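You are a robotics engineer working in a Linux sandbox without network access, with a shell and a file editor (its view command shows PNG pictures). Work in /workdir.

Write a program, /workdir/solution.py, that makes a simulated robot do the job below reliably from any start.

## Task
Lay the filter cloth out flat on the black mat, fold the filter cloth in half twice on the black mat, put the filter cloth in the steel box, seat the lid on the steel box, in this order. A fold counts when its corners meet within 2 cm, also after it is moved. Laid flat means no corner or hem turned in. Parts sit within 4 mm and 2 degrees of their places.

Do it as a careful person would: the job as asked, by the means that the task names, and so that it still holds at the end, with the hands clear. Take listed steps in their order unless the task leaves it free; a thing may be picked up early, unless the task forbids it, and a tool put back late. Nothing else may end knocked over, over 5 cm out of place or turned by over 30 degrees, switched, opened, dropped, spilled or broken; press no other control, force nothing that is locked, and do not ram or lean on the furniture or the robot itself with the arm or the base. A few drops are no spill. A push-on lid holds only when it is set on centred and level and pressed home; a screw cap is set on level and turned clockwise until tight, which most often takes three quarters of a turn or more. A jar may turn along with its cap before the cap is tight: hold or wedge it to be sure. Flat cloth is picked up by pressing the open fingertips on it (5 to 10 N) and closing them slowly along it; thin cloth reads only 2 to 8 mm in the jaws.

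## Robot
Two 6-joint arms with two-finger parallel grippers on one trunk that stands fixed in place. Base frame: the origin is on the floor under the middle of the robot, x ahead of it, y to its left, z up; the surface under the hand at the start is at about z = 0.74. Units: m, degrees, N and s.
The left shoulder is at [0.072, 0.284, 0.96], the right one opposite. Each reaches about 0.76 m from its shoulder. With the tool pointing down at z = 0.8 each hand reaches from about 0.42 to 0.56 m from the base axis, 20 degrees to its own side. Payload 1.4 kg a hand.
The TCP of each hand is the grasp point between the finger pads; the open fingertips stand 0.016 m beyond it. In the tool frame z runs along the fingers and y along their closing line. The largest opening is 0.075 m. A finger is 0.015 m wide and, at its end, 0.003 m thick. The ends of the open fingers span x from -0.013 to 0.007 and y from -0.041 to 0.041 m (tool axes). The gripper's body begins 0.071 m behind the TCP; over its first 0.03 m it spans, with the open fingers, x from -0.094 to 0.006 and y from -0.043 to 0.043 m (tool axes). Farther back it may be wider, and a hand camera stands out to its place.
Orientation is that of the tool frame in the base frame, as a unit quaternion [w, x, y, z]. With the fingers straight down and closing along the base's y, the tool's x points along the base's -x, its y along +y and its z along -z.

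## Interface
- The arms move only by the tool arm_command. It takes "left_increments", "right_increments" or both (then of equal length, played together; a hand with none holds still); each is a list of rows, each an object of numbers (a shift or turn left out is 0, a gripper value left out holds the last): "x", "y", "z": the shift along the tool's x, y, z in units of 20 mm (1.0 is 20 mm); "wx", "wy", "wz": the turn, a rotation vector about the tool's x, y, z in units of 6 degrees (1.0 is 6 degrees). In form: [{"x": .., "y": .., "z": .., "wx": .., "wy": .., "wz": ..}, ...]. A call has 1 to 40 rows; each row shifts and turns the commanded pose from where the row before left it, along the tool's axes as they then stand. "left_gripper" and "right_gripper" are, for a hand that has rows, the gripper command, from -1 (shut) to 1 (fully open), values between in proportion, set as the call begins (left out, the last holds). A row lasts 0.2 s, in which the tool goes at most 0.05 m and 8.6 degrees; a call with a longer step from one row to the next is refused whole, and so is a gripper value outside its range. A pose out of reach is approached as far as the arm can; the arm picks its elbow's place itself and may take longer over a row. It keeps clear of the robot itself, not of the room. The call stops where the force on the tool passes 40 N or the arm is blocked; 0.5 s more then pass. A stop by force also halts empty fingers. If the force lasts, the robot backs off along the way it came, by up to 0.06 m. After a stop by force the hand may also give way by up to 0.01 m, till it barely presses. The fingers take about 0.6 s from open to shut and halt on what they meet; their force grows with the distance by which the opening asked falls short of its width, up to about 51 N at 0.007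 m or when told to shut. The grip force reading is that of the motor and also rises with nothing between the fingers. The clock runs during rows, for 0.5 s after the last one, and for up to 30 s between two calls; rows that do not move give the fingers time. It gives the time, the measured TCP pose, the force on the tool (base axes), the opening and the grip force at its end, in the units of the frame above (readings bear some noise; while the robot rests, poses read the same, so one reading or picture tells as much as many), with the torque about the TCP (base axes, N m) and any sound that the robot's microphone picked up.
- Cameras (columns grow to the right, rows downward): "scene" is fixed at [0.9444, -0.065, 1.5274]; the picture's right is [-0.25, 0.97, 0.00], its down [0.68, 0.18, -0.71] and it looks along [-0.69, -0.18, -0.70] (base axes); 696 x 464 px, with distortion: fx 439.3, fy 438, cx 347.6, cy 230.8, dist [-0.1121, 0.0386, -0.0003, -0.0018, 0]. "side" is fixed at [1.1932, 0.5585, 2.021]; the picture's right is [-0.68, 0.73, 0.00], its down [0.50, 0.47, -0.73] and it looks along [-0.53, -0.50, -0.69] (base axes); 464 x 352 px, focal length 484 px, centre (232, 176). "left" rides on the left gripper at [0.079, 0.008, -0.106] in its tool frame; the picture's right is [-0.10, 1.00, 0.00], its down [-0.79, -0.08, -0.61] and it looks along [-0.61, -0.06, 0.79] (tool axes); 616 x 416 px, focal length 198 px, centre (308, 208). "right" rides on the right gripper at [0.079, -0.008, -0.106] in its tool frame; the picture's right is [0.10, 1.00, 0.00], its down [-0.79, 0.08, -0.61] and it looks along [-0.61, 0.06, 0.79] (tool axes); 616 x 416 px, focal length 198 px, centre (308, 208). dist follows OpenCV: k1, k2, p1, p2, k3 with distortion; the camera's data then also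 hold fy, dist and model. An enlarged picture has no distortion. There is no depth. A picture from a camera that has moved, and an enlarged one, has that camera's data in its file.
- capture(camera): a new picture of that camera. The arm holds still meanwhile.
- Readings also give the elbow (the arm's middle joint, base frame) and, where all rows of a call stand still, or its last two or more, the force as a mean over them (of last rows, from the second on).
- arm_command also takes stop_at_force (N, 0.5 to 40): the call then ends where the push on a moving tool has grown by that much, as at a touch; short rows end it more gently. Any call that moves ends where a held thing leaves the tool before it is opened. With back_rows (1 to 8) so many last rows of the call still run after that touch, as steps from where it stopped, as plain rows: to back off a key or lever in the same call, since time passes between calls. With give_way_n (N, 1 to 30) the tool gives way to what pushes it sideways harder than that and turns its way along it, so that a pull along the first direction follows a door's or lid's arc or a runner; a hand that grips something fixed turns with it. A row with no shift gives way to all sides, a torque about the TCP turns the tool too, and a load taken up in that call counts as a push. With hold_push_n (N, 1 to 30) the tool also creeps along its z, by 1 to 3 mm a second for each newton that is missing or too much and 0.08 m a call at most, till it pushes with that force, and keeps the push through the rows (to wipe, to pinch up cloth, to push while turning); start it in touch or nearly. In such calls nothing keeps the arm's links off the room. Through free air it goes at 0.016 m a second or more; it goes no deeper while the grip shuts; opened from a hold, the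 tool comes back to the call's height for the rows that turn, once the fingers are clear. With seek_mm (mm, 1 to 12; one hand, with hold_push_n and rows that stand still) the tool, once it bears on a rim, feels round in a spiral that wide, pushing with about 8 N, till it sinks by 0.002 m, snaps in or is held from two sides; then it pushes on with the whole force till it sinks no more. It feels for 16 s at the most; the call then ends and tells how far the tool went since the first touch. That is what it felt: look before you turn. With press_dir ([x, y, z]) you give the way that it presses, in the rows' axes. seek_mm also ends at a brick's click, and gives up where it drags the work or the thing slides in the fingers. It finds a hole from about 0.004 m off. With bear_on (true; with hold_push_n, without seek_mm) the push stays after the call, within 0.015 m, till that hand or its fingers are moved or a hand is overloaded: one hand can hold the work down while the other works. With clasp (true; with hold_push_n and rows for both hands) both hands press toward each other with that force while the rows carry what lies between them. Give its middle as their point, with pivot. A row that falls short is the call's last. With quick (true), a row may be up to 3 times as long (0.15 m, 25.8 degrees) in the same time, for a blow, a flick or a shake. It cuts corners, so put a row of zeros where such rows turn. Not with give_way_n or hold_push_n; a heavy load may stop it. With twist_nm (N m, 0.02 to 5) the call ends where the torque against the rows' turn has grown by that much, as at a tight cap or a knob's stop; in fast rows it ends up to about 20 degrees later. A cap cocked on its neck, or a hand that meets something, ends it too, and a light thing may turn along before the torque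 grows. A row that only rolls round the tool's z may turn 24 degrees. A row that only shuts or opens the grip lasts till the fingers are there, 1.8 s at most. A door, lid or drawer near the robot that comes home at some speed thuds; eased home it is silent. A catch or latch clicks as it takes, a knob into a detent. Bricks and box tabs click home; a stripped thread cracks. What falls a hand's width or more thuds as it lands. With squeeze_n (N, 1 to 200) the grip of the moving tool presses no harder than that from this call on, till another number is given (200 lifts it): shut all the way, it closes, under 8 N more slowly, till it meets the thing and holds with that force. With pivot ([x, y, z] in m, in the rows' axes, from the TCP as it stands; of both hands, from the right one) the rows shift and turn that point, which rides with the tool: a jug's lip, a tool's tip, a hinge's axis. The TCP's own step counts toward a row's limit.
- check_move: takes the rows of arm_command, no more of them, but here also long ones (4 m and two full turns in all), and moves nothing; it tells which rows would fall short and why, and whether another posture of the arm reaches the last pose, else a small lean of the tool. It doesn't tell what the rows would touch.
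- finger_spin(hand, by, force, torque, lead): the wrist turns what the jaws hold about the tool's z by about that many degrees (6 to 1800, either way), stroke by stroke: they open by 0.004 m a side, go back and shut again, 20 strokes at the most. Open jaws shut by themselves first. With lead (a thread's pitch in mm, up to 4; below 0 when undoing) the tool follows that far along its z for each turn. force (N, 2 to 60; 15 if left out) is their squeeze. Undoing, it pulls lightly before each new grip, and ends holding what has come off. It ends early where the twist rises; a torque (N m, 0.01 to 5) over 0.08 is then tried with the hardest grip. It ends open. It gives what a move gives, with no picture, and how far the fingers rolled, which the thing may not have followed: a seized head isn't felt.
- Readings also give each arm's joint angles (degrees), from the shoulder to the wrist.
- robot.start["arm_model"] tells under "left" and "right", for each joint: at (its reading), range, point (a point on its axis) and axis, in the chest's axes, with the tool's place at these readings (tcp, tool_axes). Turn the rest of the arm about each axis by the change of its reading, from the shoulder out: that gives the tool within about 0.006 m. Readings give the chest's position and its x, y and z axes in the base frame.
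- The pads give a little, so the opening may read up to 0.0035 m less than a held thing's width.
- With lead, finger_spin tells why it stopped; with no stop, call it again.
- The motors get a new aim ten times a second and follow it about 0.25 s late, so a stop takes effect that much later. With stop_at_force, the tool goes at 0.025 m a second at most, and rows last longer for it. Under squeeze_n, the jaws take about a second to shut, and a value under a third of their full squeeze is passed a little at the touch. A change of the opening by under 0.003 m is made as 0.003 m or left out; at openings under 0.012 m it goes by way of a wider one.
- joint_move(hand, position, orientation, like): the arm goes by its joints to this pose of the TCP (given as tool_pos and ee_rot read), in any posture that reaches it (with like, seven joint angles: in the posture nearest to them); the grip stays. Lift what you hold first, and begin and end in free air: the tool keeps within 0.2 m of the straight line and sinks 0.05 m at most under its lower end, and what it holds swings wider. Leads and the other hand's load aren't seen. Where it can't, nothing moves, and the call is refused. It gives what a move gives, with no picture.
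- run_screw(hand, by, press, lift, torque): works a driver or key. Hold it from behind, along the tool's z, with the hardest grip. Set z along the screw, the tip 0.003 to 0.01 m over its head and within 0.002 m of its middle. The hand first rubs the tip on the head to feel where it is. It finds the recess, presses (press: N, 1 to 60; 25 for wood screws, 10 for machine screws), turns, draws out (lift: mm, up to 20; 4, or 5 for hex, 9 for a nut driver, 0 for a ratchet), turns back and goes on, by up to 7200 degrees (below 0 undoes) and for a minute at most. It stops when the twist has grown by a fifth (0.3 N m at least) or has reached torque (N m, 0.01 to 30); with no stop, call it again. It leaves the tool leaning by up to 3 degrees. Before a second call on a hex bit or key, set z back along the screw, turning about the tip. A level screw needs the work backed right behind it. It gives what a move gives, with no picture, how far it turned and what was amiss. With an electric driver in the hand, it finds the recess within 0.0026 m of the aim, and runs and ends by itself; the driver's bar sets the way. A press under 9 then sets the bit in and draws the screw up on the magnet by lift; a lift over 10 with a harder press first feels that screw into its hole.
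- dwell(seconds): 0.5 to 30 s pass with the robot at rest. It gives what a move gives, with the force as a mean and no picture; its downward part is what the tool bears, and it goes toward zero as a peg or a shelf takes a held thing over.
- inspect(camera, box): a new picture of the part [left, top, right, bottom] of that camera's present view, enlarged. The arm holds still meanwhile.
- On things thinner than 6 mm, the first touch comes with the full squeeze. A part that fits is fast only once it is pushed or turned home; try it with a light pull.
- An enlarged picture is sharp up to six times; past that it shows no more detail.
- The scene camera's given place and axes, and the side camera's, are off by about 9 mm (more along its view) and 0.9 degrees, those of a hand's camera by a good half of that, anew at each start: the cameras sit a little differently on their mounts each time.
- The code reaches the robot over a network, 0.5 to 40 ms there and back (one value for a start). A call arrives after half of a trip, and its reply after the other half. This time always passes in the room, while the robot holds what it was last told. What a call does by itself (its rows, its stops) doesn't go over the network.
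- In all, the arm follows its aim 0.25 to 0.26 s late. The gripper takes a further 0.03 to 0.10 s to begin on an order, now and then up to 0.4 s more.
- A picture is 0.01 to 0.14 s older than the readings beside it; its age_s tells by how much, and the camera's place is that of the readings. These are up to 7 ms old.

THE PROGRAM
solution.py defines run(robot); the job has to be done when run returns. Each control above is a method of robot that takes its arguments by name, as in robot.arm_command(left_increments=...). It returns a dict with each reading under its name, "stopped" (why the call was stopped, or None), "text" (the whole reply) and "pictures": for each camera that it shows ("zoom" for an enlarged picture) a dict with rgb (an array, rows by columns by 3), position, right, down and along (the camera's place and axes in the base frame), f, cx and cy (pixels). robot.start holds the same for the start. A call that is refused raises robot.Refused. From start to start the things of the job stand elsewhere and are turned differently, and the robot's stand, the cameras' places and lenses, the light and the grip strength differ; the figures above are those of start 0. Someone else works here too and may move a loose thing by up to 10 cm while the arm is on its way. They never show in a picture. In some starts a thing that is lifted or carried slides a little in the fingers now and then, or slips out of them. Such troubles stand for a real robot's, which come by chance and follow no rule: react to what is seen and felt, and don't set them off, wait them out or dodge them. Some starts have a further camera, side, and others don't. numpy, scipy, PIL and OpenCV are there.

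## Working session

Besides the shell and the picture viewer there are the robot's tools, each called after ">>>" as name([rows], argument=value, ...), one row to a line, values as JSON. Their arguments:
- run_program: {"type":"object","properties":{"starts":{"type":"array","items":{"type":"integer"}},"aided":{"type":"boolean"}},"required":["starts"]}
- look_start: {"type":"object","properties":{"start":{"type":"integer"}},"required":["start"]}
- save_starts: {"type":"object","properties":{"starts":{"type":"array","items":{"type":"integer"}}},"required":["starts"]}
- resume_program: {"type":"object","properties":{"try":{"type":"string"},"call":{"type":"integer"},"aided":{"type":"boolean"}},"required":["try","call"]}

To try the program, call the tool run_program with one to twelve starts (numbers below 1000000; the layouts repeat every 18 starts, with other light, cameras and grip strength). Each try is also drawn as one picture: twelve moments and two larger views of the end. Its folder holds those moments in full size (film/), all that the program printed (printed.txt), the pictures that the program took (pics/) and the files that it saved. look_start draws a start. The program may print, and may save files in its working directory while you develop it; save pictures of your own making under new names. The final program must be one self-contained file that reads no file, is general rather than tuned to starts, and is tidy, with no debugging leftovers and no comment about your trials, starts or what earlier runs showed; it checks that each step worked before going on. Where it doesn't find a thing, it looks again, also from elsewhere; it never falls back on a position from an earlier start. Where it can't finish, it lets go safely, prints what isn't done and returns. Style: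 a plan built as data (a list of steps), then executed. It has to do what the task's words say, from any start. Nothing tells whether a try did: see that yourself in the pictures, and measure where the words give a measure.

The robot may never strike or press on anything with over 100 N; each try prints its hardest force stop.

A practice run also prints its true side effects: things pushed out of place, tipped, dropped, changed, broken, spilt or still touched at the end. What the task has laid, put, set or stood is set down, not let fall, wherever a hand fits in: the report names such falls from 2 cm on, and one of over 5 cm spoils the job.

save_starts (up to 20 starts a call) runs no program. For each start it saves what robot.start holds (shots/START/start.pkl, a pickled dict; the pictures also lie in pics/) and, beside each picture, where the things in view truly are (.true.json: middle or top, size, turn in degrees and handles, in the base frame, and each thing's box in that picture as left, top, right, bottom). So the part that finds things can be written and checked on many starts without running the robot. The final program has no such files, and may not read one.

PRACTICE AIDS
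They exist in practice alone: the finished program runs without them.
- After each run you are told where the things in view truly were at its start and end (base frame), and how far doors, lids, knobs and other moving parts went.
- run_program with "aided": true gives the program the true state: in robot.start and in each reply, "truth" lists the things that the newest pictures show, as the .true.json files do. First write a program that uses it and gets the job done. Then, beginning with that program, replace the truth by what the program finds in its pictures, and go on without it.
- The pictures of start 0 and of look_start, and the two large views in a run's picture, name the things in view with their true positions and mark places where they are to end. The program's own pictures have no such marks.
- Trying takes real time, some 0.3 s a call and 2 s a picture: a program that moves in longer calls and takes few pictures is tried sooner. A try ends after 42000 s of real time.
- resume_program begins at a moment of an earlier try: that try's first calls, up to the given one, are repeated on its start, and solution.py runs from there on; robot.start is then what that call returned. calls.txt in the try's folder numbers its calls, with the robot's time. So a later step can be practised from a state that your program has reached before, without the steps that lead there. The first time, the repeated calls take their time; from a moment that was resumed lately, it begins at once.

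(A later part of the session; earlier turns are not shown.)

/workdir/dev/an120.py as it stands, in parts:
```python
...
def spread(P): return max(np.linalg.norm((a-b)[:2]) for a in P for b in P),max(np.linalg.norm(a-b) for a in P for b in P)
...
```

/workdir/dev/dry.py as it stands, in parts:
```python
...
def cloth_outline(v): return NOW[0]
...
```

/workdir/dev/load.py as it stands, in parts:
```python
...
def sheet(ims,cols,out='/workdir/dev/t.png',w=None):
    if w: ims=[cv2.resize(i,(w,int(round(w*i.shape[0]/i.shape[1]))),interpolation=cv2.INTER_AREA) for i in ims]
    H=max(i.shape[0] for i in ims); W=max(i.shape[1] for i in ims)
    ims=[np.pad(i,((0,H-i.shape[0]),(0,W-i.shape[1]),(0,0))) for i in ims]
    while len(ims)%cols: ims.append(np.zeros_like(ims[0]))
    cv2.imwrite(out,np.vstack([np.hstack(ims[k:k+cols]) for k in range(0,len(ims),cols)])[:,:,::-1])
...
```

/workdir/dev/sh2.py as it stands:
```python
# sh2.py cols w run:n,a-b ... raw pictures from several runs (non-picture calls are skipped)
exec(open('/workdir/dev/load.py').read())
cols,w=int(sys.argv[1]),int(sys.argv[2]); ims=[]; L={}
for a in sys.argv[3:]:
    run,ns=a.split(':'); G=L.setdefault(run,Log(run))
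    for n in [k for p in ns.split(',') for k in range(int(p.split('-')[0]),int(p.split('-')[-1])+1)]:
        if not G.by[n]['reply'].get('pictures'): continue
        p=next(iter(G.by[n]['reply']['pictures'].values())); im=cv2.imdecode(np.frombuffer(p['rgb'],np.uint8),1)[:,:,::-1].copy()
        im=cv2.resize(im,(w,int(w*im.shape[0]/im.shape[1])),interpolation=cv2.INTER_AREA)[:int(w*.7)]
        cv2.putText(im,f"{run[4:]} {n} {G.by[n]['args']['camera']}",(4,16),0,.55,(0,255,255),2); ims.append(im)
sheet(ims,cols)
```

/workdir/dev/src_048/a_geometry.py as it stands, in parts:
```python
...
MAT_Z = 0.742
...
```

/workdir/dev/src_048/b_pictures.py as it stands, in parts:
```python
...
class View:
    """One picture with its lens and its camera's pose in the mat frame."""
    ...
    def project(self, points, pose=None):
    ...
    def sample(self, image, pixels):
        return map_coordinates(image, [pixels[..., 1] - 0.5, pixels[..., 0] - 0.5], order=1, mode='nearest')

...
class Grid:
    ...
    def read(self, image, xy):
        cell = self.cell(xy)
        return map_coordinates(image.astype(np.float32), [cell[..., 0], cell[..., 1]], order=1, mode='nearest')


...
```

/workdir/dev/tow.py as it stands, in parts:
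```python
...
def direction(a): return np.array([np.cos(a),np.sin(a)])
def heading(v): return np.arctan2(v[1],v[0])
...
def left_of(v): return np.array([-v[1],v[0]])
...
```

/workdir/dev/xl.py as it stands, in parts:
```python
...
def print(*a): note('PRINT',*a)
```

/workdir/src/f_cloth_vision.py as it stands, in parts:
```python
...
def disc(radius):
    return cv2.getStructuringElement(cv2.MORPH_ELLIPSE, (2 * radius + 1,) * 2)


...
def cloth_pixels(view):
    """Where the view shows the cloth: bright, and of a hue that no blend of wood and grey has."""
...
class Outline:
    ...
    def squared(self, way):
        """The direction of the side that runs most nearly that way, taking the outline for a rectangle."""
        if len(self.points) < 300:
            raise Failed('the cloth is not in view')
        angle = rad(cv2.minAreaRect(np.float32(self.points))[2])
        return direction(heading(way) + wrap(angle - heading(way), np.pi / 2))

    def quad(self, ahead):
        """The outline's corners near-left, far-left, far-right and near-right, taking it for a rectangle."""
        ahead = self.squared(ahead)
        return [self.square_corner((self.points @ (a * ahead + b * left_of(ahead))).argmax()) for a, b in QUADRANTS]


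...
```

```bash
cd /workdir && cat > dev/an124.py <<'E'
exec(open('/workdir/dev/load.py').read())
def note(*a): pass
def cases():
    for f in sorted(glob.glob('/workdir/dev/f2c/*.pkl')):
        r,V=pickle.load(open(f,'rb')); out={}
        for k,ds in V.items():
            out[k]=[]
            for d in ds:
                v=View.__new__(View); v.__dict__.update(d); v.logs=np.log(cv2.GaussianBlur(v.rgb.astype(np.float32),(0,0),0.8)+4); out[k].append(v)
        yield r,out
def printed_cross(views,xy,ahead,height,reach=.03):
    """Where the printed lines cross near xy, as each view shows it; with their slants."""
    steps=np.arange(-reach-.05,reach+.05,.001); found=[]
    spots=xy+steps[:,None,None]*ahead+steps[:,None]*left_of(ahead)
    for view in views:
        pixels=view.project(np.dstack([spots,np.full(spots.shape[:2],MAT_Z+height)]))
        blue=view.sample(view.logs[...,2]-view.logs[...,0],pixels); usable=view.sample(np.uint8(cloth_pixels(view)&~view.hidden),pixels)>0
        usable=cv2.erode(np.uint8(usable),disc(6))>0
        lines=[]
        for image,ok in((blue,usable),(blue.T,usable.T)):
            image=cv2.GaussianBlur(image,(0,0),1.0,sigmaY=2.5)
            dip=np.clip(np.minimum(np.roll(image,5,1),np.roll(image,-5,1))-image,-.01,.04)*ok
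            rows=np.flatnonzero(np.abs(steps)<.05); cols=np.flatnonzero(np.abs(steps)<reach); slants=np.arange(-.2,.201,.01)
            score=np.array([map_coordinates(dip,[rows[:,None]+0*cols,cols+k*steps[rows,None]*1000],order=1).mean(0) for k in slants])
            i,j=np.unravel_index(score.argmax(),score.shape); lines.append((steps[cols[j]],slants[i],score[i,j]))
        (b,kb,sb),(a,ka,sa)=lines   # left = b + kb*ahead ; ahead = a + ka*left
        x=(a+ka*b)/(1-ka*kb); y=b+kb*x
        found.append(np.r_[xy+x*ahead+y*left_of(ahead),heading(ahead)+kb,heading(ahead)-ka,sb,sa])
    return np.array(found)
if __name__=='__main__':
    D=[]
    for r,V in cases():
        o=cloth_outline(V['before']); ahead=o.squared(direction(0)); q=o.quad(ahead); c=q[0 if r['hem']>0 else 3].xy
        xy=c+.081*(ahead-r['hem']*left_of(ahead)); r['outline']=c; r['ahead']=ahead
        r['cb']=printed_cross(V['before'],xy,ahead,.003); r['ch']=printed_cross(V['held'],xy,ahead,.008); r['ca']=printed_cross(V['after'],xy,ahead,.008); D.append(r)
    pickle.dump(D,open('dev/cross.pkl','wb'))
E
time python3 dev/an124.py; cat > dev/an125.py <<'E'
import pickle,numpy as np
np.set_printoptions(precision=1,suppress=True,linewidth=200)
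D=pickle.load(open('dev/cross.pkl','rb'))
def corner(c,hem):
    d=lambda a:np.array([np.cos(a),np.sin(a)])
    return 1e3*(c[:2]-.081*d(c[2])+hem*.081*d(c[3]+np.pi/2))*[1,hem]
def rob(X): X=np.array(X); m=np.median(X,0); return f'med {m} mad {1.48*np.median(abs(X-m),0)} sd {X.std(0)}'
for key,T,k,names in(('cb','F1',1,'left right scene side'),('ch','F2',3,'scene side'),('ca','F2',3,'left right scene side')):
    for i,n in enumerate(names.split()):
        print(key,n,'corner',rob([corner(r[key][i],r['hem'])-(r[T][k]*r['s'])[:2] for r in D]),'| cross only',rob([(r[key][i][:2]*1e3+81*(-r['ahead']+r['hem']*np.array([-r['ahead'][1],r['ahead'][0]]))-r[T][k][:2])*r['s'][:2] for r in D]),'score',np.percentile([r[key][i][4:].min()*1e3 for r in D],[0,10,50]))
for key in('ch','ca'):
  for i,n in((-2,'scene'),(-1,'side')):
    print('diff',key,n,rob([corner(r[key][i],r['hem'])-corner(r['cb'][i],r['hem'])-((r['F2'][3]-r['F1'][1])*r['s'])[:2] for r in D]),'| cross',rob([((r[key][i][:2]-r['cb'][i][:2])*1e3-(r['F2'][3]-r['F1'][1])[:2])*r['s'][:2] for r in D]))
print('actual FB-NT',rob([((r['F2'][3]-r['F1'][1])*r['s'])[:2] for r in D]),' NT moved',rob([((r['F2'][1]-r['F1'][1])*r['s'])[:2] for r in D]))
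E
python3 dev/an125.py
```

```text
cb left corner med [-8.6  9.5] mad [2.5 2.5] sd [3.  3.2] | cross only med [-8.7 12.3] mad [2.8 3. ] sd [2.8 3.6] score [ 7.8  9.6 13.7]
cb right corner med [-9.2 10.8] mad [2.9 3. ] sd [2.8 2.5] | cross only med [-8.8 12.3] mad [2.8 3.1] sd [2.8 2.9] score [ 3.6  8.6 13.1]
cb scene corner med [-10.3  10.2] mad [3.1 2.5] sd [3.  2.6] | cross only med [-9.9 11.8] mad [3.  3.1] sd [2.7 3.9] score [ 1.  32.7 36.8]
cb side corner med [-10.9  10. ] mad [2.3 3.7] sd [3.4 4.5] | cross only med [-10.3  12.5] mad [2.8 4.2] sd [3.8 5.8] score [ 0.  17.2 29.4]
ch scene corner med [-10.3  16.4] mad [4.1 7.9] sd [5.5 8.7] | cross only med [-11.5  17.5] mad [3.3 4.8] sd [5.8 5.1] score [ 0.  13.8 23.6]
ch side corner med [-11.8  13. ] mad [3.5 8.4] sd [8.1 9.8] | cross only med [-12.   17.1] mad [3.4 5.2] sd [6.  9.8] score [ 0.   2.5 20.9]
ca left corner med [-9.7 14.1] mad [3.6 5.7] sd [4.3 6.2] | cross only med [-11.5  16.5] mad [3.5 3.8] sd [3.6 4.6] score [ 1.8  5.  11.6]
ca right corner med [-10.2  13.9] mad [3.4 3.7] sd [4.7 5. ] | cross only med [-11.9  15.8] mad [3.2 4.6] sd [3.5 4.3] score [ 0.8  4.  10.3]
ca scene corner med [-9.9 13.9] mad [3.8 6.7] sd [4.6 6.3] | cross only med [-11.1  16.3] mad [3.4 4.6] sd [3.6 6.3] score [ 1.6 15.7 26.7]
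ca side corner med [-9.8 14.5] mad [3.1 4.5] sd [3.6 6.9] | cross only med [-11.1  17.1] mad [2.7 4.4] sd [3.8 5.4] score [ 0.   7.5 20.5]
diff ch scene med [0.4 5.4] mad [ 5.3 11.3] sd [6.5 9.8] | cross med [-1.4  5. ] mad [5.  6.3] sd [6.6 6.7]
diff ch side med [-0.7  4.9] mad [4.2 9.6] sd [ 8.5 11.2] | cross med [-1.7  4. ] mad [5.5 6.9] sd [ 6.1 12.3]
diff ca scene med [0.4 3. ] mad [5.1 7.9] sd [5.9 7.4] | cross med [-0.7  4.7] mad [5.2 6.1] sd [4.8 5.9]
diff ca side med [1.2 4. ] mad [4.9 8.9] sd [4.9 8.5] | cross med [-0.5  4.3] mad [4.5 8.1] sd [4.5 6.9]
actual FB-NT med [ 6. -4.] mad [5.9 5.9] sd [5.3 5.8]  NT moved med [2. 1.] mad [3. 3.] sd [4.5 3.3]
real	0m50.891s
user	0m48.944s
sys	0m3.164s
```

```bash
cd /workdir && cat > dev/an126.py <<'E'
exec(open('/workdir/dev/an124.py').read().split("if __name__")[0])
ims=[]
for k,(r,V) in enumerate(cases()):
    if r['run'][:3]!='050': continue
    P=r['F2']/1e3+[0,0,MAT_Z]; c=P.mean(0)+[.012,-.012*r['hem'],0]
    for v in (V['after'][2],V['after'][3]):
        px=v.project(np.array([c+.045*np.array([x,y,0]) for x in(-1,1) for y in(-1,1)])); m=v.project(c); h=np.ptp(px,axis=0).max()/2; z=150/h
        M=np.array([[z,0,150-z*(m[0]-.5)],[0,z,150-z*(m[1]-.5)]]); im=cv2.warpAffine(np.ascontiguousarray(v.rgb),M,(300,300),flags=cv2.INTER_CUBIC)
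        for p,col in zip(P,((255,0,0),(0,255,0),(0,128,255),(255,0,255))):
            q=(v.project(p)-m)*z+150; cv2.circle(im,(int(q[0]),int(q[1])),4,col,1)
        cv2.putText(im,r['run'][9:]+' '+v.camera,(3,14),0,.5,(0,255,255)); ims.append(im)
sheet(ims,6)
E
python3 dev/an126.py
```

```text
(no output)
```

View /workdir/dev/t.png

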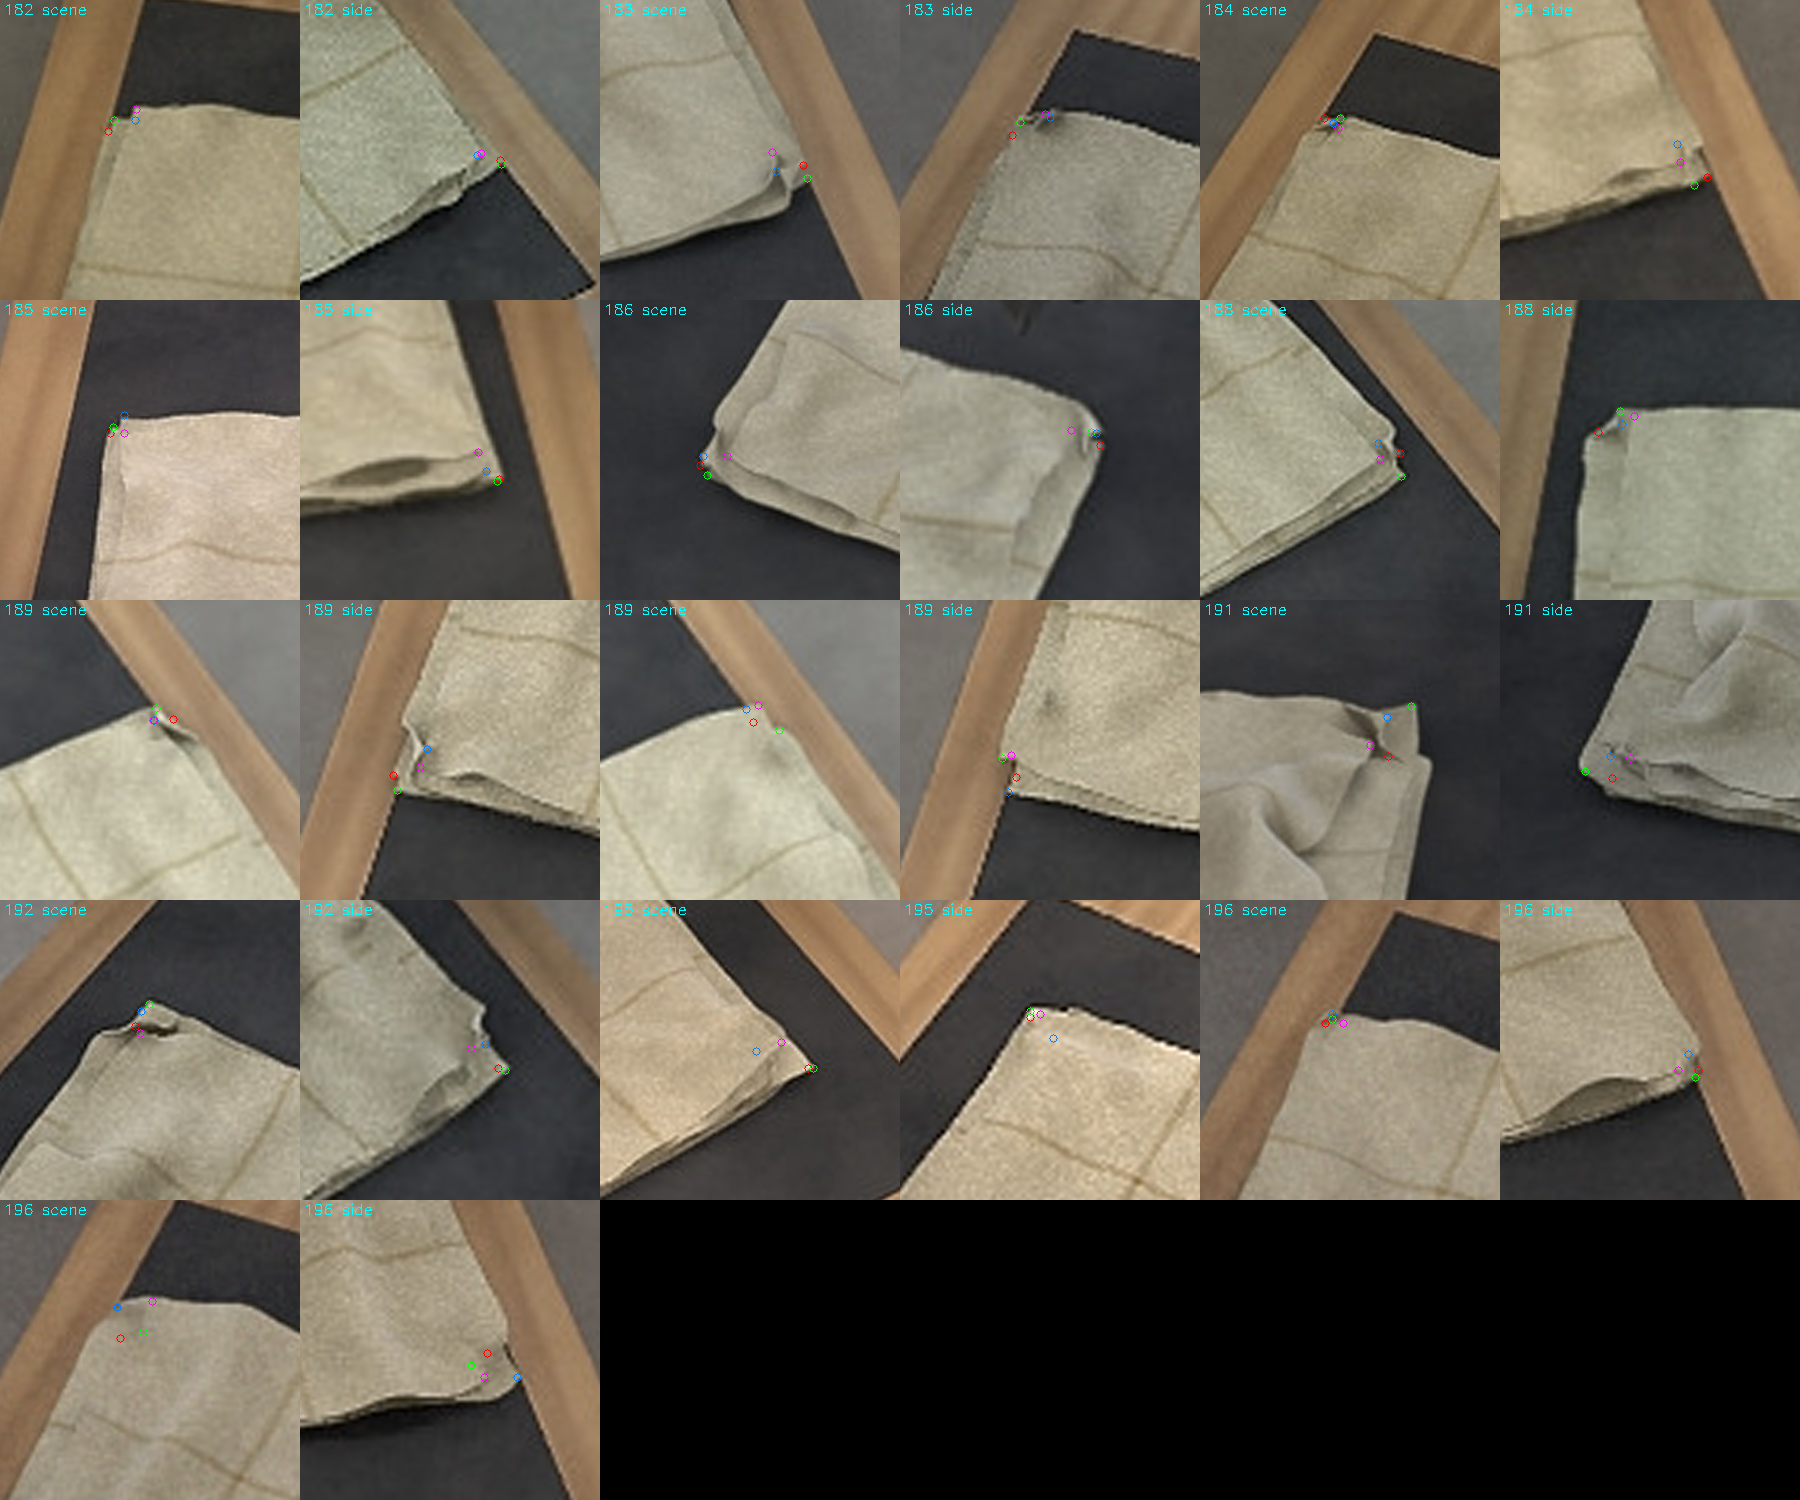

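```bash
cd /workdir && cat > dev/an127.py <<'E'
import pickle,numpy as np,sys
sys.path.insert(0,'dev'); from an120 import spread
np.set_printoptions(precision=2,suppress=True,linewidth=200)
D=pickle.load(open('dev/cross.pkl','rb'))
def fuse(c):
    w=c[:,4:].min(1); ok=w>.008
    return np.median(c[ok,:2],0)*1e3 if ok.any() else c[w.argmax(),:2]*1e3
F={}
for r in D:
    s=r['s'][:2]; P=r['F2']*r['s']; r['P']=P
    r['y']=(P[2:].mean(0)-P[:2].mean(0))[:2]
    cb,ch,ca=(fuse(r[k][-2:])*s for k in('cb','ch','ca')); o=r['outline']*1e3*s
    for k,v in dict(ch_cb=ch-cb,ch_o=ch-o,ca_cb=ca-cb,ca_o=ca-o,cb_o=cb-o,tip_o=r['tip'][:2]-o,ch_tip=ch-r['tip'][:2],tip_cb=r['tip'][:2]-cb).items(): F.setdefault(k,[]).append(v)
Y=np.array([r['y'] for r in D]); F={k:np.array(v) for k,v in F.items()}
for k,v in F.items(): print(k,'mean',v.mean(0),'sd',v.std(0),'corr',[round(np.corrcoef(v[:,j],Y[:,j])[0,1],2) for j in(0,1)])
def test(keys):
    pred=np.zeros_like(Y); co=[]
    for j in(0,1):
        X=np.c_[np.ones(len(Y)),*[np.clip(F[k][:,j]-np.median(F[k][:,j]),-12,12) for k in keys]] if keys else np.ones((len(Y),1))
        for i in range(len(Y)):
            m=np.arange(len(Y))!=i; pred[i,j]=X[i]@np.linalg.lstsq(X[m],Y[m,j],rcond=None)[0]
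        co.append(np.linalg.lstsq(X,Y[:,j],rcond=None)[0])
    best=None
    for bx in(-2,0,2,4):
      for by in(-4,-2,0,2):
        S=[]
        for r,p in zip(D,pred): U=r['P'].copy(); U[2:,:2]+=[bx,by]-p; S.append(spread(U))
        S=np.array(S); sc=(1/(1+np.exp((S-19)/1.5))).mean()
        if best is None or sc>best[0]: best=(sc,bx,by,(S<=20).mean(0),np.percentile(S,90,axis=0))
    print(keys,'res sd',(Y-pred).std(0),co,'best',best[1:])
for keys in([],['tip_o'],['tip_o','cb_o'],['ch_cb'],['ch_o'],['ch_o','tip_o'],['ch_o','tip_o','cb_o'],['ca_o'],['ca_o','cb_o','tip_o']): test(keys)
E
python3 dev/an127.py
```

```text
ch_cb mean [3.83 0.69] sd [5.85 4.29] corr [np.float64(0.46), np.float64(0.44)]
ch_o mean [ 77.46 -66.67] sd [5.18 3.79] corr [np.float64(0.39), np.float64(0.31)]
ca_cb mean [4.39 0.32] sd [5.8 4.2] corr [np.float64(0.46), np.float64(0.42)]
ca_o mean [ 78.02 -67.04] sd [5.   3.81] corr [np.float64(0.4), np.float64(0.28)]
cb_o mean [ 73.63 -67.37] sd [2.95 3.43] corr [np.float64(-0.22), np.float64(-0.2)]
tip_o mean [ 13.21 -21.53] sd [2.91 1.76] corr [np.float64(0.33), np.float64(0.08)]
ch_tip mean [ 64.25 -45.14] sd [4.69 3.65] corr [np.float64(0.23), np.float64(0.28)]
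tip_cb mean [-60.42  45.84] sd [4.24 3.45] corr [np.float64(0.38), np.float64(0.25)]
[] res sd [7.27 6.03] [array([1.7]), array([-3.09])] best (0, 0, array([0.82, 0.76]), array([22.4 , 23.36]))
['tip_o'] res sd [6.97 6.24] [array([2.18, 0.8 ]), array([-3.1 ,  0.28])] best (0, 0, array([0.84, 0.76]), array([21.98, 23.21]))
['tip_o', 'cb_o'] res sd [6.94 6.21] [array([ 2.23,  0.77, -0.5 ]), array([-3.26,  0.48, -0.41])] best (2, -2, array([0.87, 0.8 ]), array([20.4 , 23.04]))
['ch_cb'] res sd [6.59 5.58] [array([1.56, 0.56]), array([-3.27,  0.6 ])] best (0, 0, array([0.89, 0.82]), array([21.57, 24.09]))
['ch_o'] res sd [6.79 5.91] [array([1.35, 0.53]), array([-2.87,  0.48])] best (-2, 0, array([0.8 , 0.73]), array([22.44, 24.21]))
['ch_o', 'tip_o'] res sd [6.83 6.14] [array([1.71, 0.42, 0.47]), array([-2.86,  0.49, -0.05])] best (-2, 0, array([0.8 , 0.73]), array([23.64, 24.74]))
['ch_o', 'tip_o', 'cb_o'] res sd [6.75 5.93] [array([ 1.73,  0.44,  0.42, -0.55]), array([-3.02,  0.62,  0.13, -0.57])] best (0, 0, array([0.87, 0.8 ]), array([21.84, 24.01]))
['ca_o'] res sd [6.77 5.97] [array([1.44, 0.56]), array([-3.11,  0.43])] best (-2, 0, array([0.82, 0.73]), array([22.65, 23.82]))
['ca_o', 'cb_o', 'tip_o'] res sd [6.74 5.98] [array([ 1.83,  0.46, -0.52,  0.46]), array([-3.34,  0.57, -0.59,  0.2 ])] best (0, 0, array([0.87, 0.8 ]), array([21.49, 23.32]))
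```

```bash
cd /workdir && cat > dev/an128.py <<'E'
import sys; sys.path.insert(0,'dev'); from an121 import *
for r in f2s(sys.argv[1:]):
    F=r['F1']*r['s']; P=r['F2']*r['s']; d=(P-F)[:2,:2]
    if np.abs(d).max()>6:
        print('##',r['run'],r['hem'],r['pic'],'NB,NT moved',d.astype(int).tolist(),'F1',r['F1'].astype(int).tolist())
        if np.abs(d.mean(0)).max()>8:
            for l in r['L']:
                if any(k in l for k in('press','swept','LEFT','snap','!!','stop','plan','anchor')): print('    ',l[:200])
E
python3 dev/an128.py 039 040 041 050
```

```text
## 039_start132 -1 721 NB,NT moved [[15, -8], [21, -7]] F1 [[-119, -47, 8], [-114, -48, 12], [208, -40, 3], [207, -57, 1]]
     [695 765s] fold plan 2.478 [-95, 91] [-107, -26]
     [706 781s] press l [214. 100.] in -136 face -46 tilt 30 z-3 off -2,-4 F9 step 2.4 | press r [207. -55.] in 136 face 46 tilt 38 z2 off 2,5 F7 step 2.4 |
     [710 785s]   swept w27 lag 5 z-2.2 w23 lag -0 z4.0
     [717 789s]    LEFT pic717 share 0.10 missed False tool [[-5, 1, 0], [8, 1, -11]] z [75, 70]
     [724 796s]   snap end pic721 [[-103, -37, 24], [-112, -25, 22], [-93, -41, 8], [-103, -39, 8]] D [10, 15, 16, 19, 22, 29] tips [-99, 88, 16] [-106, -25, 16] w [27, 23]
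## 040_start154 -1 244 NB,NT moved [[7, 4], [16, 13]] F1 [[-153, -46, 1], [-148, -52, 11], [176, -56, 1], [172, -60, 1]]
     [223 250s] fold plan 2.652 [-130, 79] [-144, -34]
     [229 262s] press l [178. 104.] in -135 face -45 tilt 28 z3 off 3,-4 F8 step 2.4 | press r [177. -58.] in 136 face 46 tilt 38 z7 off -1,3 F7 step 2.4 |
     [233 266s]   swept w25 lag 1 z3.5 w25 lag 4 z7.6
     [240 270s]    LEFT pic240 share 0.00 missed False tool [[65, 28, -10], [67, 29, -16]] z [30, 31]
     [247 276s]   snap end pic244 [[-138, -44, 19], [-140, -39, 17], [-133, -64, 9], [-145, -49, 1]] D [6, 20, 20, 21, 23, 27] tips [-130, 77, 19] [-146, -33, 15] w [25, 25]
## 050_start196 1 533 NB,NT moved [[9, -7], [12, -10]] F1 [[-216, 128, 1], [-211, 136, 3], [104, 123, 19], [109, 135, 8]]
     [512 579s] fold plan 3.062 [-201, 113] [-191, 3]
     [518 589s] press l [113. 129.] in -136 face -46 tilt 40 z4 off -0,-5 F7 step 2.4 | press r [112. -24.] in 134 face 44 tilt 34 z2 off 1,2 F8 step 2.4 |
     [522 593s]   swept w25 lag 7 z5.0 w23 lag 1 z2.9
     [529 597s]    LEFT pic529 share 0.00 missed False tool [[-4, 0, -13], [8, 1, -13]] z [78, 68]
     [536 603s]   snap end pic533 [[-198, 126, 3], [-206, 123, 26], [-196, 127, 22], [-206, 120, 1]] D [10, 11, 19, 24, 25, 25] tips [-199, 113, 13] [-196, 3, 13] w [25, 21]
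```

```bash
cd /workdir && python3 dev/sh2.py 5 380 039_start132:695,717,721,722,733 040_start154:223,240,244,245,256 050_start196:512,529,533,534,545
```

```text
(no output)
```

View /workdir/dev/t.png

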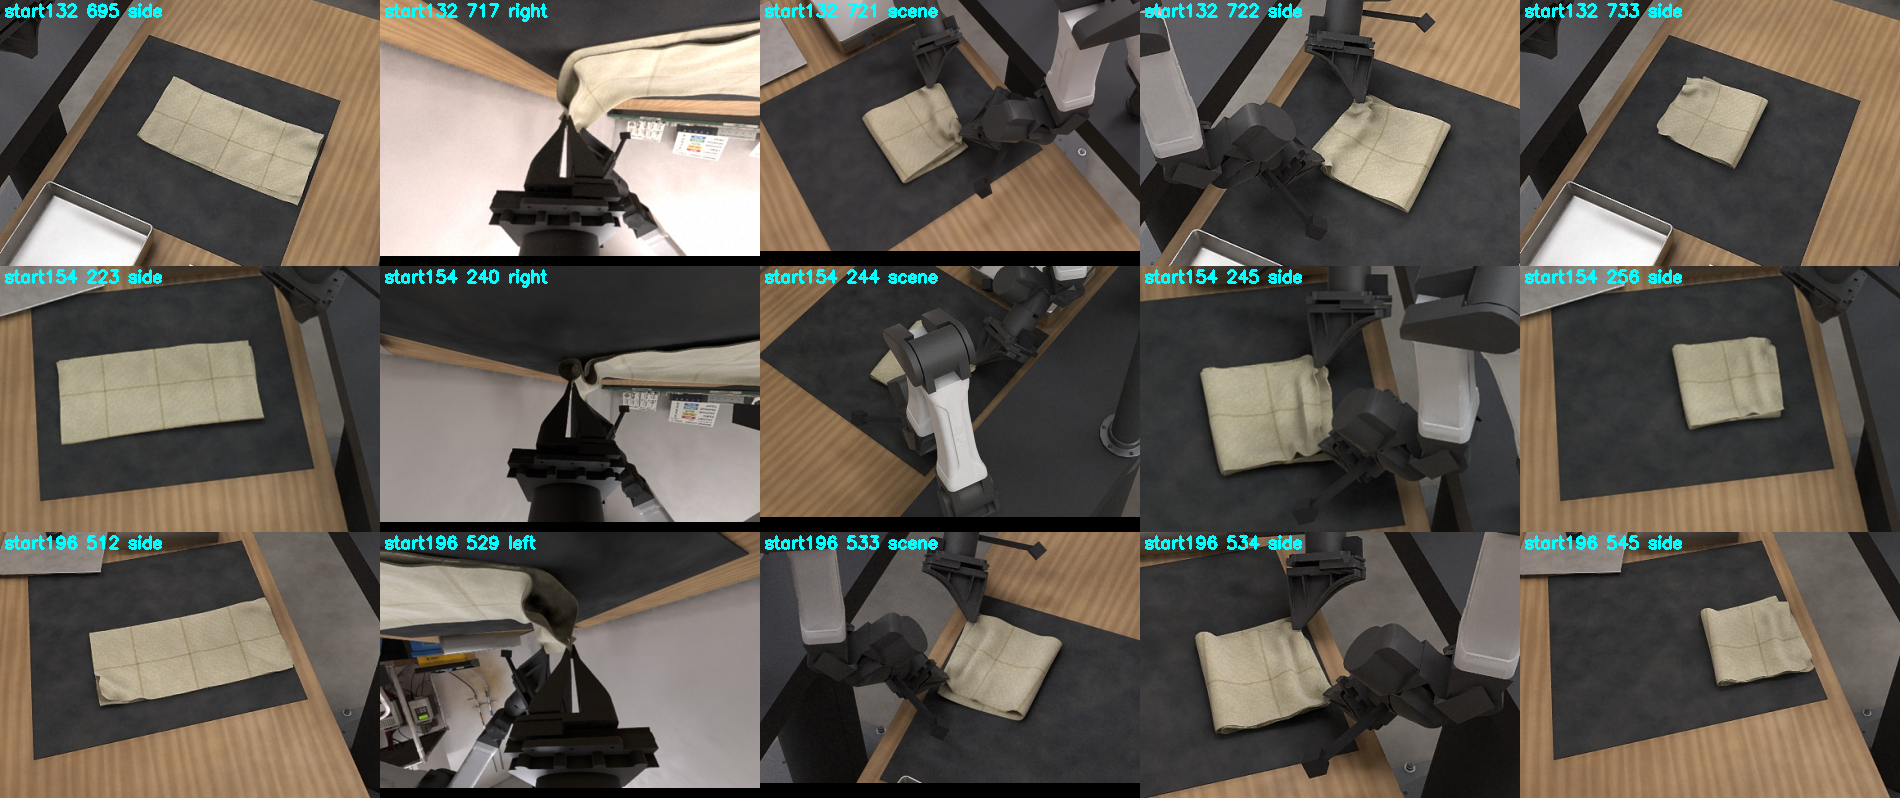

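```bash
cd /workdir && for r in runs/050_*; do awk '/#### put/{f=1} f&&/shape/{print substr(FILENAME,6,12), $0; exit}' $r/notes.txt; done | cut -c1-100; cat dev/ed.py | head -20; grep -n "class Square" -A22 src/*.py | cut -d- -f3- | head -40; cat dev/dry.py | cut -c1-200 | head -70
```

```text
050_start182 [358 396s] shape [131, 157] fill 0.704
050_start183 [573 623s] shape [124, 165] fill 0.732
050_start184 [353 410s] shape [121, 157] fill 0.680
050_start185 [615 688s] shape [88, 152] fill 0.503
050_start186 [298 340s] shape [144, 180] fill 0.930
050_start188 [319 387s] shape [125, 159] fill 0.729
050_start189 [255 296s] shape [153, 169] fill 0.906
050_start191 [521 521s] shape [89, 176] fill 0.566
050_start192 [429 498s] shape [151, 168] fill 0.862
050_start195 [308 362s] shape [129, 165] fill 0.746
050_start196 [274 305s] shape [121, 173] fill 0.745
def sub(p,*pairs):
    p='/workdir/'+p; s=open(p).read()
    for a,b in pairs:
        assert s.count(a)==1,(p,a,s.count(a)); s=s.replace(a,b)
    open(p,'w').write(s)
def between(p,a,b,new):
    p='/workdir/'+p; s=open(p).read(); i=s.index(a); j=s.index(b,i+1) if b else len(s)
    open(p,'w').write(s[:i]+new+s[j:])
src/a_geometry.py:77:class Square:
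    """A square block: its middle, the heading of one side, half its side, and the height and slope of its top."""

    def __init__(self, middle, yaw, half, height=0.0, slope=(0.0, 0.0)):
        self.middle, self.yaw, self.half, self.height = np.array(middle[:2]), wrap(yaw, np.pi / 2), half, height
        self.slope = np.array(slope)

    def top(self, xy):
        """The points of its top's plane over these places."""
        return np.concatenate([xy, MAT_Z + self.height + (xy - self.middle) @ self.slope[:, None]], -1)

    def local(self, points):
        return (np.asarray(points)[..., :2] - self.middle) @ about_z(self.yaw)[:2, :2]

    def corners(self):
        return self.middle + self.half * np.array([[1, 1], [-1, 1], [-1, -1], [1, -1]]) @ about_z(-self.yaw)[:2, :2]

    def outside(self, points):
        """How far the points lie outside the square, seen from above; negative inside."""
        beyond = np.abs(self.local(points)) - self.half
        return norm(np.maximum(beyond, 0), axis=-1) + np.minimum(beyond.max(-1), 0)

    def gaps(self, balls):
# dry.py layout.. : kinematic dry run of the cloth steps with scripted outlines
exec(open('/workdir/dev/load.py').read())
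VERB='-v' in sys.argv
def note(*a):
    if VERB or a[0] in('  limp','fold plan','box plan','knob tilt','folded'): print('   ',*a)
def stage(*a): pass
stage_packet=stage_stroke=stage_lid=stage_box=stage_things=stage_fold=stage_scoop=stage_snap=stage
def stage_drag(): return .012
def stage_limpness(job): return 0
def limp_side(job,side): return side>0
exec([l for l in open('/workdir/dev/xl.py') if l.startswith('VARIANT')][0])
_hl=open('/workdir/src/h_cloth_steps.py').read().replace('if norm(left.tip - right.tip) < span + 0.018:','if norm(left.tip - right.tip) > 0.29:'); exec(compile(_hl,'h','exec'))
def left_behind(*a): return False
def stage_target(b,s): return b.middle
class Kin:
    Refused=RuntimeError
    def __init__(s,start):
        s.start=start; s.t=0; s.least=.008; s.q={h:rad(np.array(start[h+'_joint angles'])[[0,1,3,4,5,6]]-[0,0,0,0,90,0])*JOINT_SIGNS[h] for h in HANDS}; s.c={h:q.copy() for h,q in s.q.items()}; s.w=di
    def reply(s):
        r=dict(stopped=None,text='',time_s=s.t)
        for h in HANDS:
            r[h+'_joint angles']=np.insert(np.degrees(s.q[h]*JOINT_SIGNS[h])+[0,0,0,0,90,0],2,0); r[h+'_grip_width']=s.w[h]; r[h+'_wrist_force']=np.zeros(3)
        return r
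    def arm_command(s,**k):
        n=len(k.get('left_increments') or k['right_increments']); assert 0<n<=40; s.t+=.2*n+.5
        import inspect; who='/'.join([f.function for f in inspect.stack(0) if f.function not in('arm_command','command','play','line','<module>')][:2])
        for i in range(n):
            for h in HANDS:
                if h+'_increments' in k:
                    row=k[h+'_increments'][i]; tcp,A=chain(s.c[h])[3:]; d=.02*np.array([row[a] for a in 'xyz']); w=rad(6)*np.array([row[a] for a in('wx','wy','wz')]); assert norm(d)<=.05 and norm(w)<=
                    s.c[h]=solve_chain(tcp+A@d,A@turn(w)); st=stiction(s.q[h]); s.q[h]=np.clip(s.q[h],s.c[h]-st,s.c[h]+st)
            if min(x.pose(s.q[x.name])[0][2] for x in s.rig.hands)<MAT_Z-.004: continue
            B=[x.balls(s.q[x.name]) for x in s.rig.hands]
            for key,v in [('arms',gap_between(*B))]+[('crowd'+x.name[0],-x.crowding(s.q[x.name]).max()) for x in s.rig.hands]+[(nm,min(t.gaps(b).min() for b in B)) for nm,t in s.rig.obstacles.items()]
        for h in HANDS:
            if h+'_gripper' in k: s.w[h]=max((k[h+'_gripper']+1)/2*.075,s.least)
        return s.reply()
    def dwell(s,seconds): s.t+=seconds; return s.reply()
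    def report(s,tag): print(f'  {tag} t={s.t:.0f}',{k:(round(float(v)*1e3),w) for k,(v,w) in s.worst.items() if v<(-.004 if k[0]=='c' else .03 if k=='arms' else .012)}); s.worst={}
def poly(P):
    m=np.zeros(TABLE_GRID.xy.shape[:2],np.uint8); cv2.fillPoly(m,[np.int32(TABLE_GRID.cell(np.array(P))[:,::-1]*16)],1,shift=4); return Outline(m)
NOW=[None]
def cloth_outline(v): return NOW[0]
Rig.look=Rig.zoom=Rig.glance=lambda s,*a:None
def printed_line(views,xy,*a): return xy
Rig.fixed_views=lambda s,*a:[]
def make(n):
    st=pickle.load(open(f'/workdir/shots/{n}/start.pkl','rb')); T={t['name']:t for t in json.load(open(f'/workdir/shots/{n}/pics/000_scene.true.json'))['things']}; m=T['black mat']
    sv=Survey(st,np.array(m['top'][:2]),rad(m['yaw']+90)); r=Kin(st); rig=r.rig=Rig(r,sv)
    sq=lambda t,*a:Square((np.array(t['centre'])-m['top'])@about_z(rad(m['yaw']+90)),rad(t['yaw']-m['yaw']),*a)
    rig.obstacles.update(box=sq(T['steel box'],.103,.048),lid=sq(T['steel lid'],.105,.008),knob=sq(T['steel lid'],.014,.035))
    return r,rig
def rect(site,a,b,c,d): return poly([site.xy(a,c),site.xy(b,c),site.xy(b,d),site.xy(a,d)])
Rig.close_views=lambda s,*a:[]
def fit_lid(v,l): return l
def fit_box(v,b): return b
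def hide(v,l): return v
def rim_shows(*a): return False
Rig.look=Rig.zoom=Rig.glance=lambda s,*a:None
def _look(s,focus):
    s.rig.travel({hand: watch_pose(hand, focus) for hand in s.rig.hands}); s.cloth=NOW[0]; s.track([])
Job.look=_look
if __name__=='__main__':
  for n in [int(a) for a in sys.argv[1:] if a[0]!='-']:
    r,rig=make(n); job=Job(rig); site=job.site; h=.159; print(n,site.middle); t0=time.time(); job.box,job.lid=rig.obstacles['box'],rig.obstacles['lid']
    def go(f,o,tag,focus=MAT_FOCUS):
        if o is not None: job.cloth=NOW[0]=o
        try: f(job)
        except Failed as e: print('  FAILED',e)
        free_hands(job); job.look(focus); r.report(tag)
```

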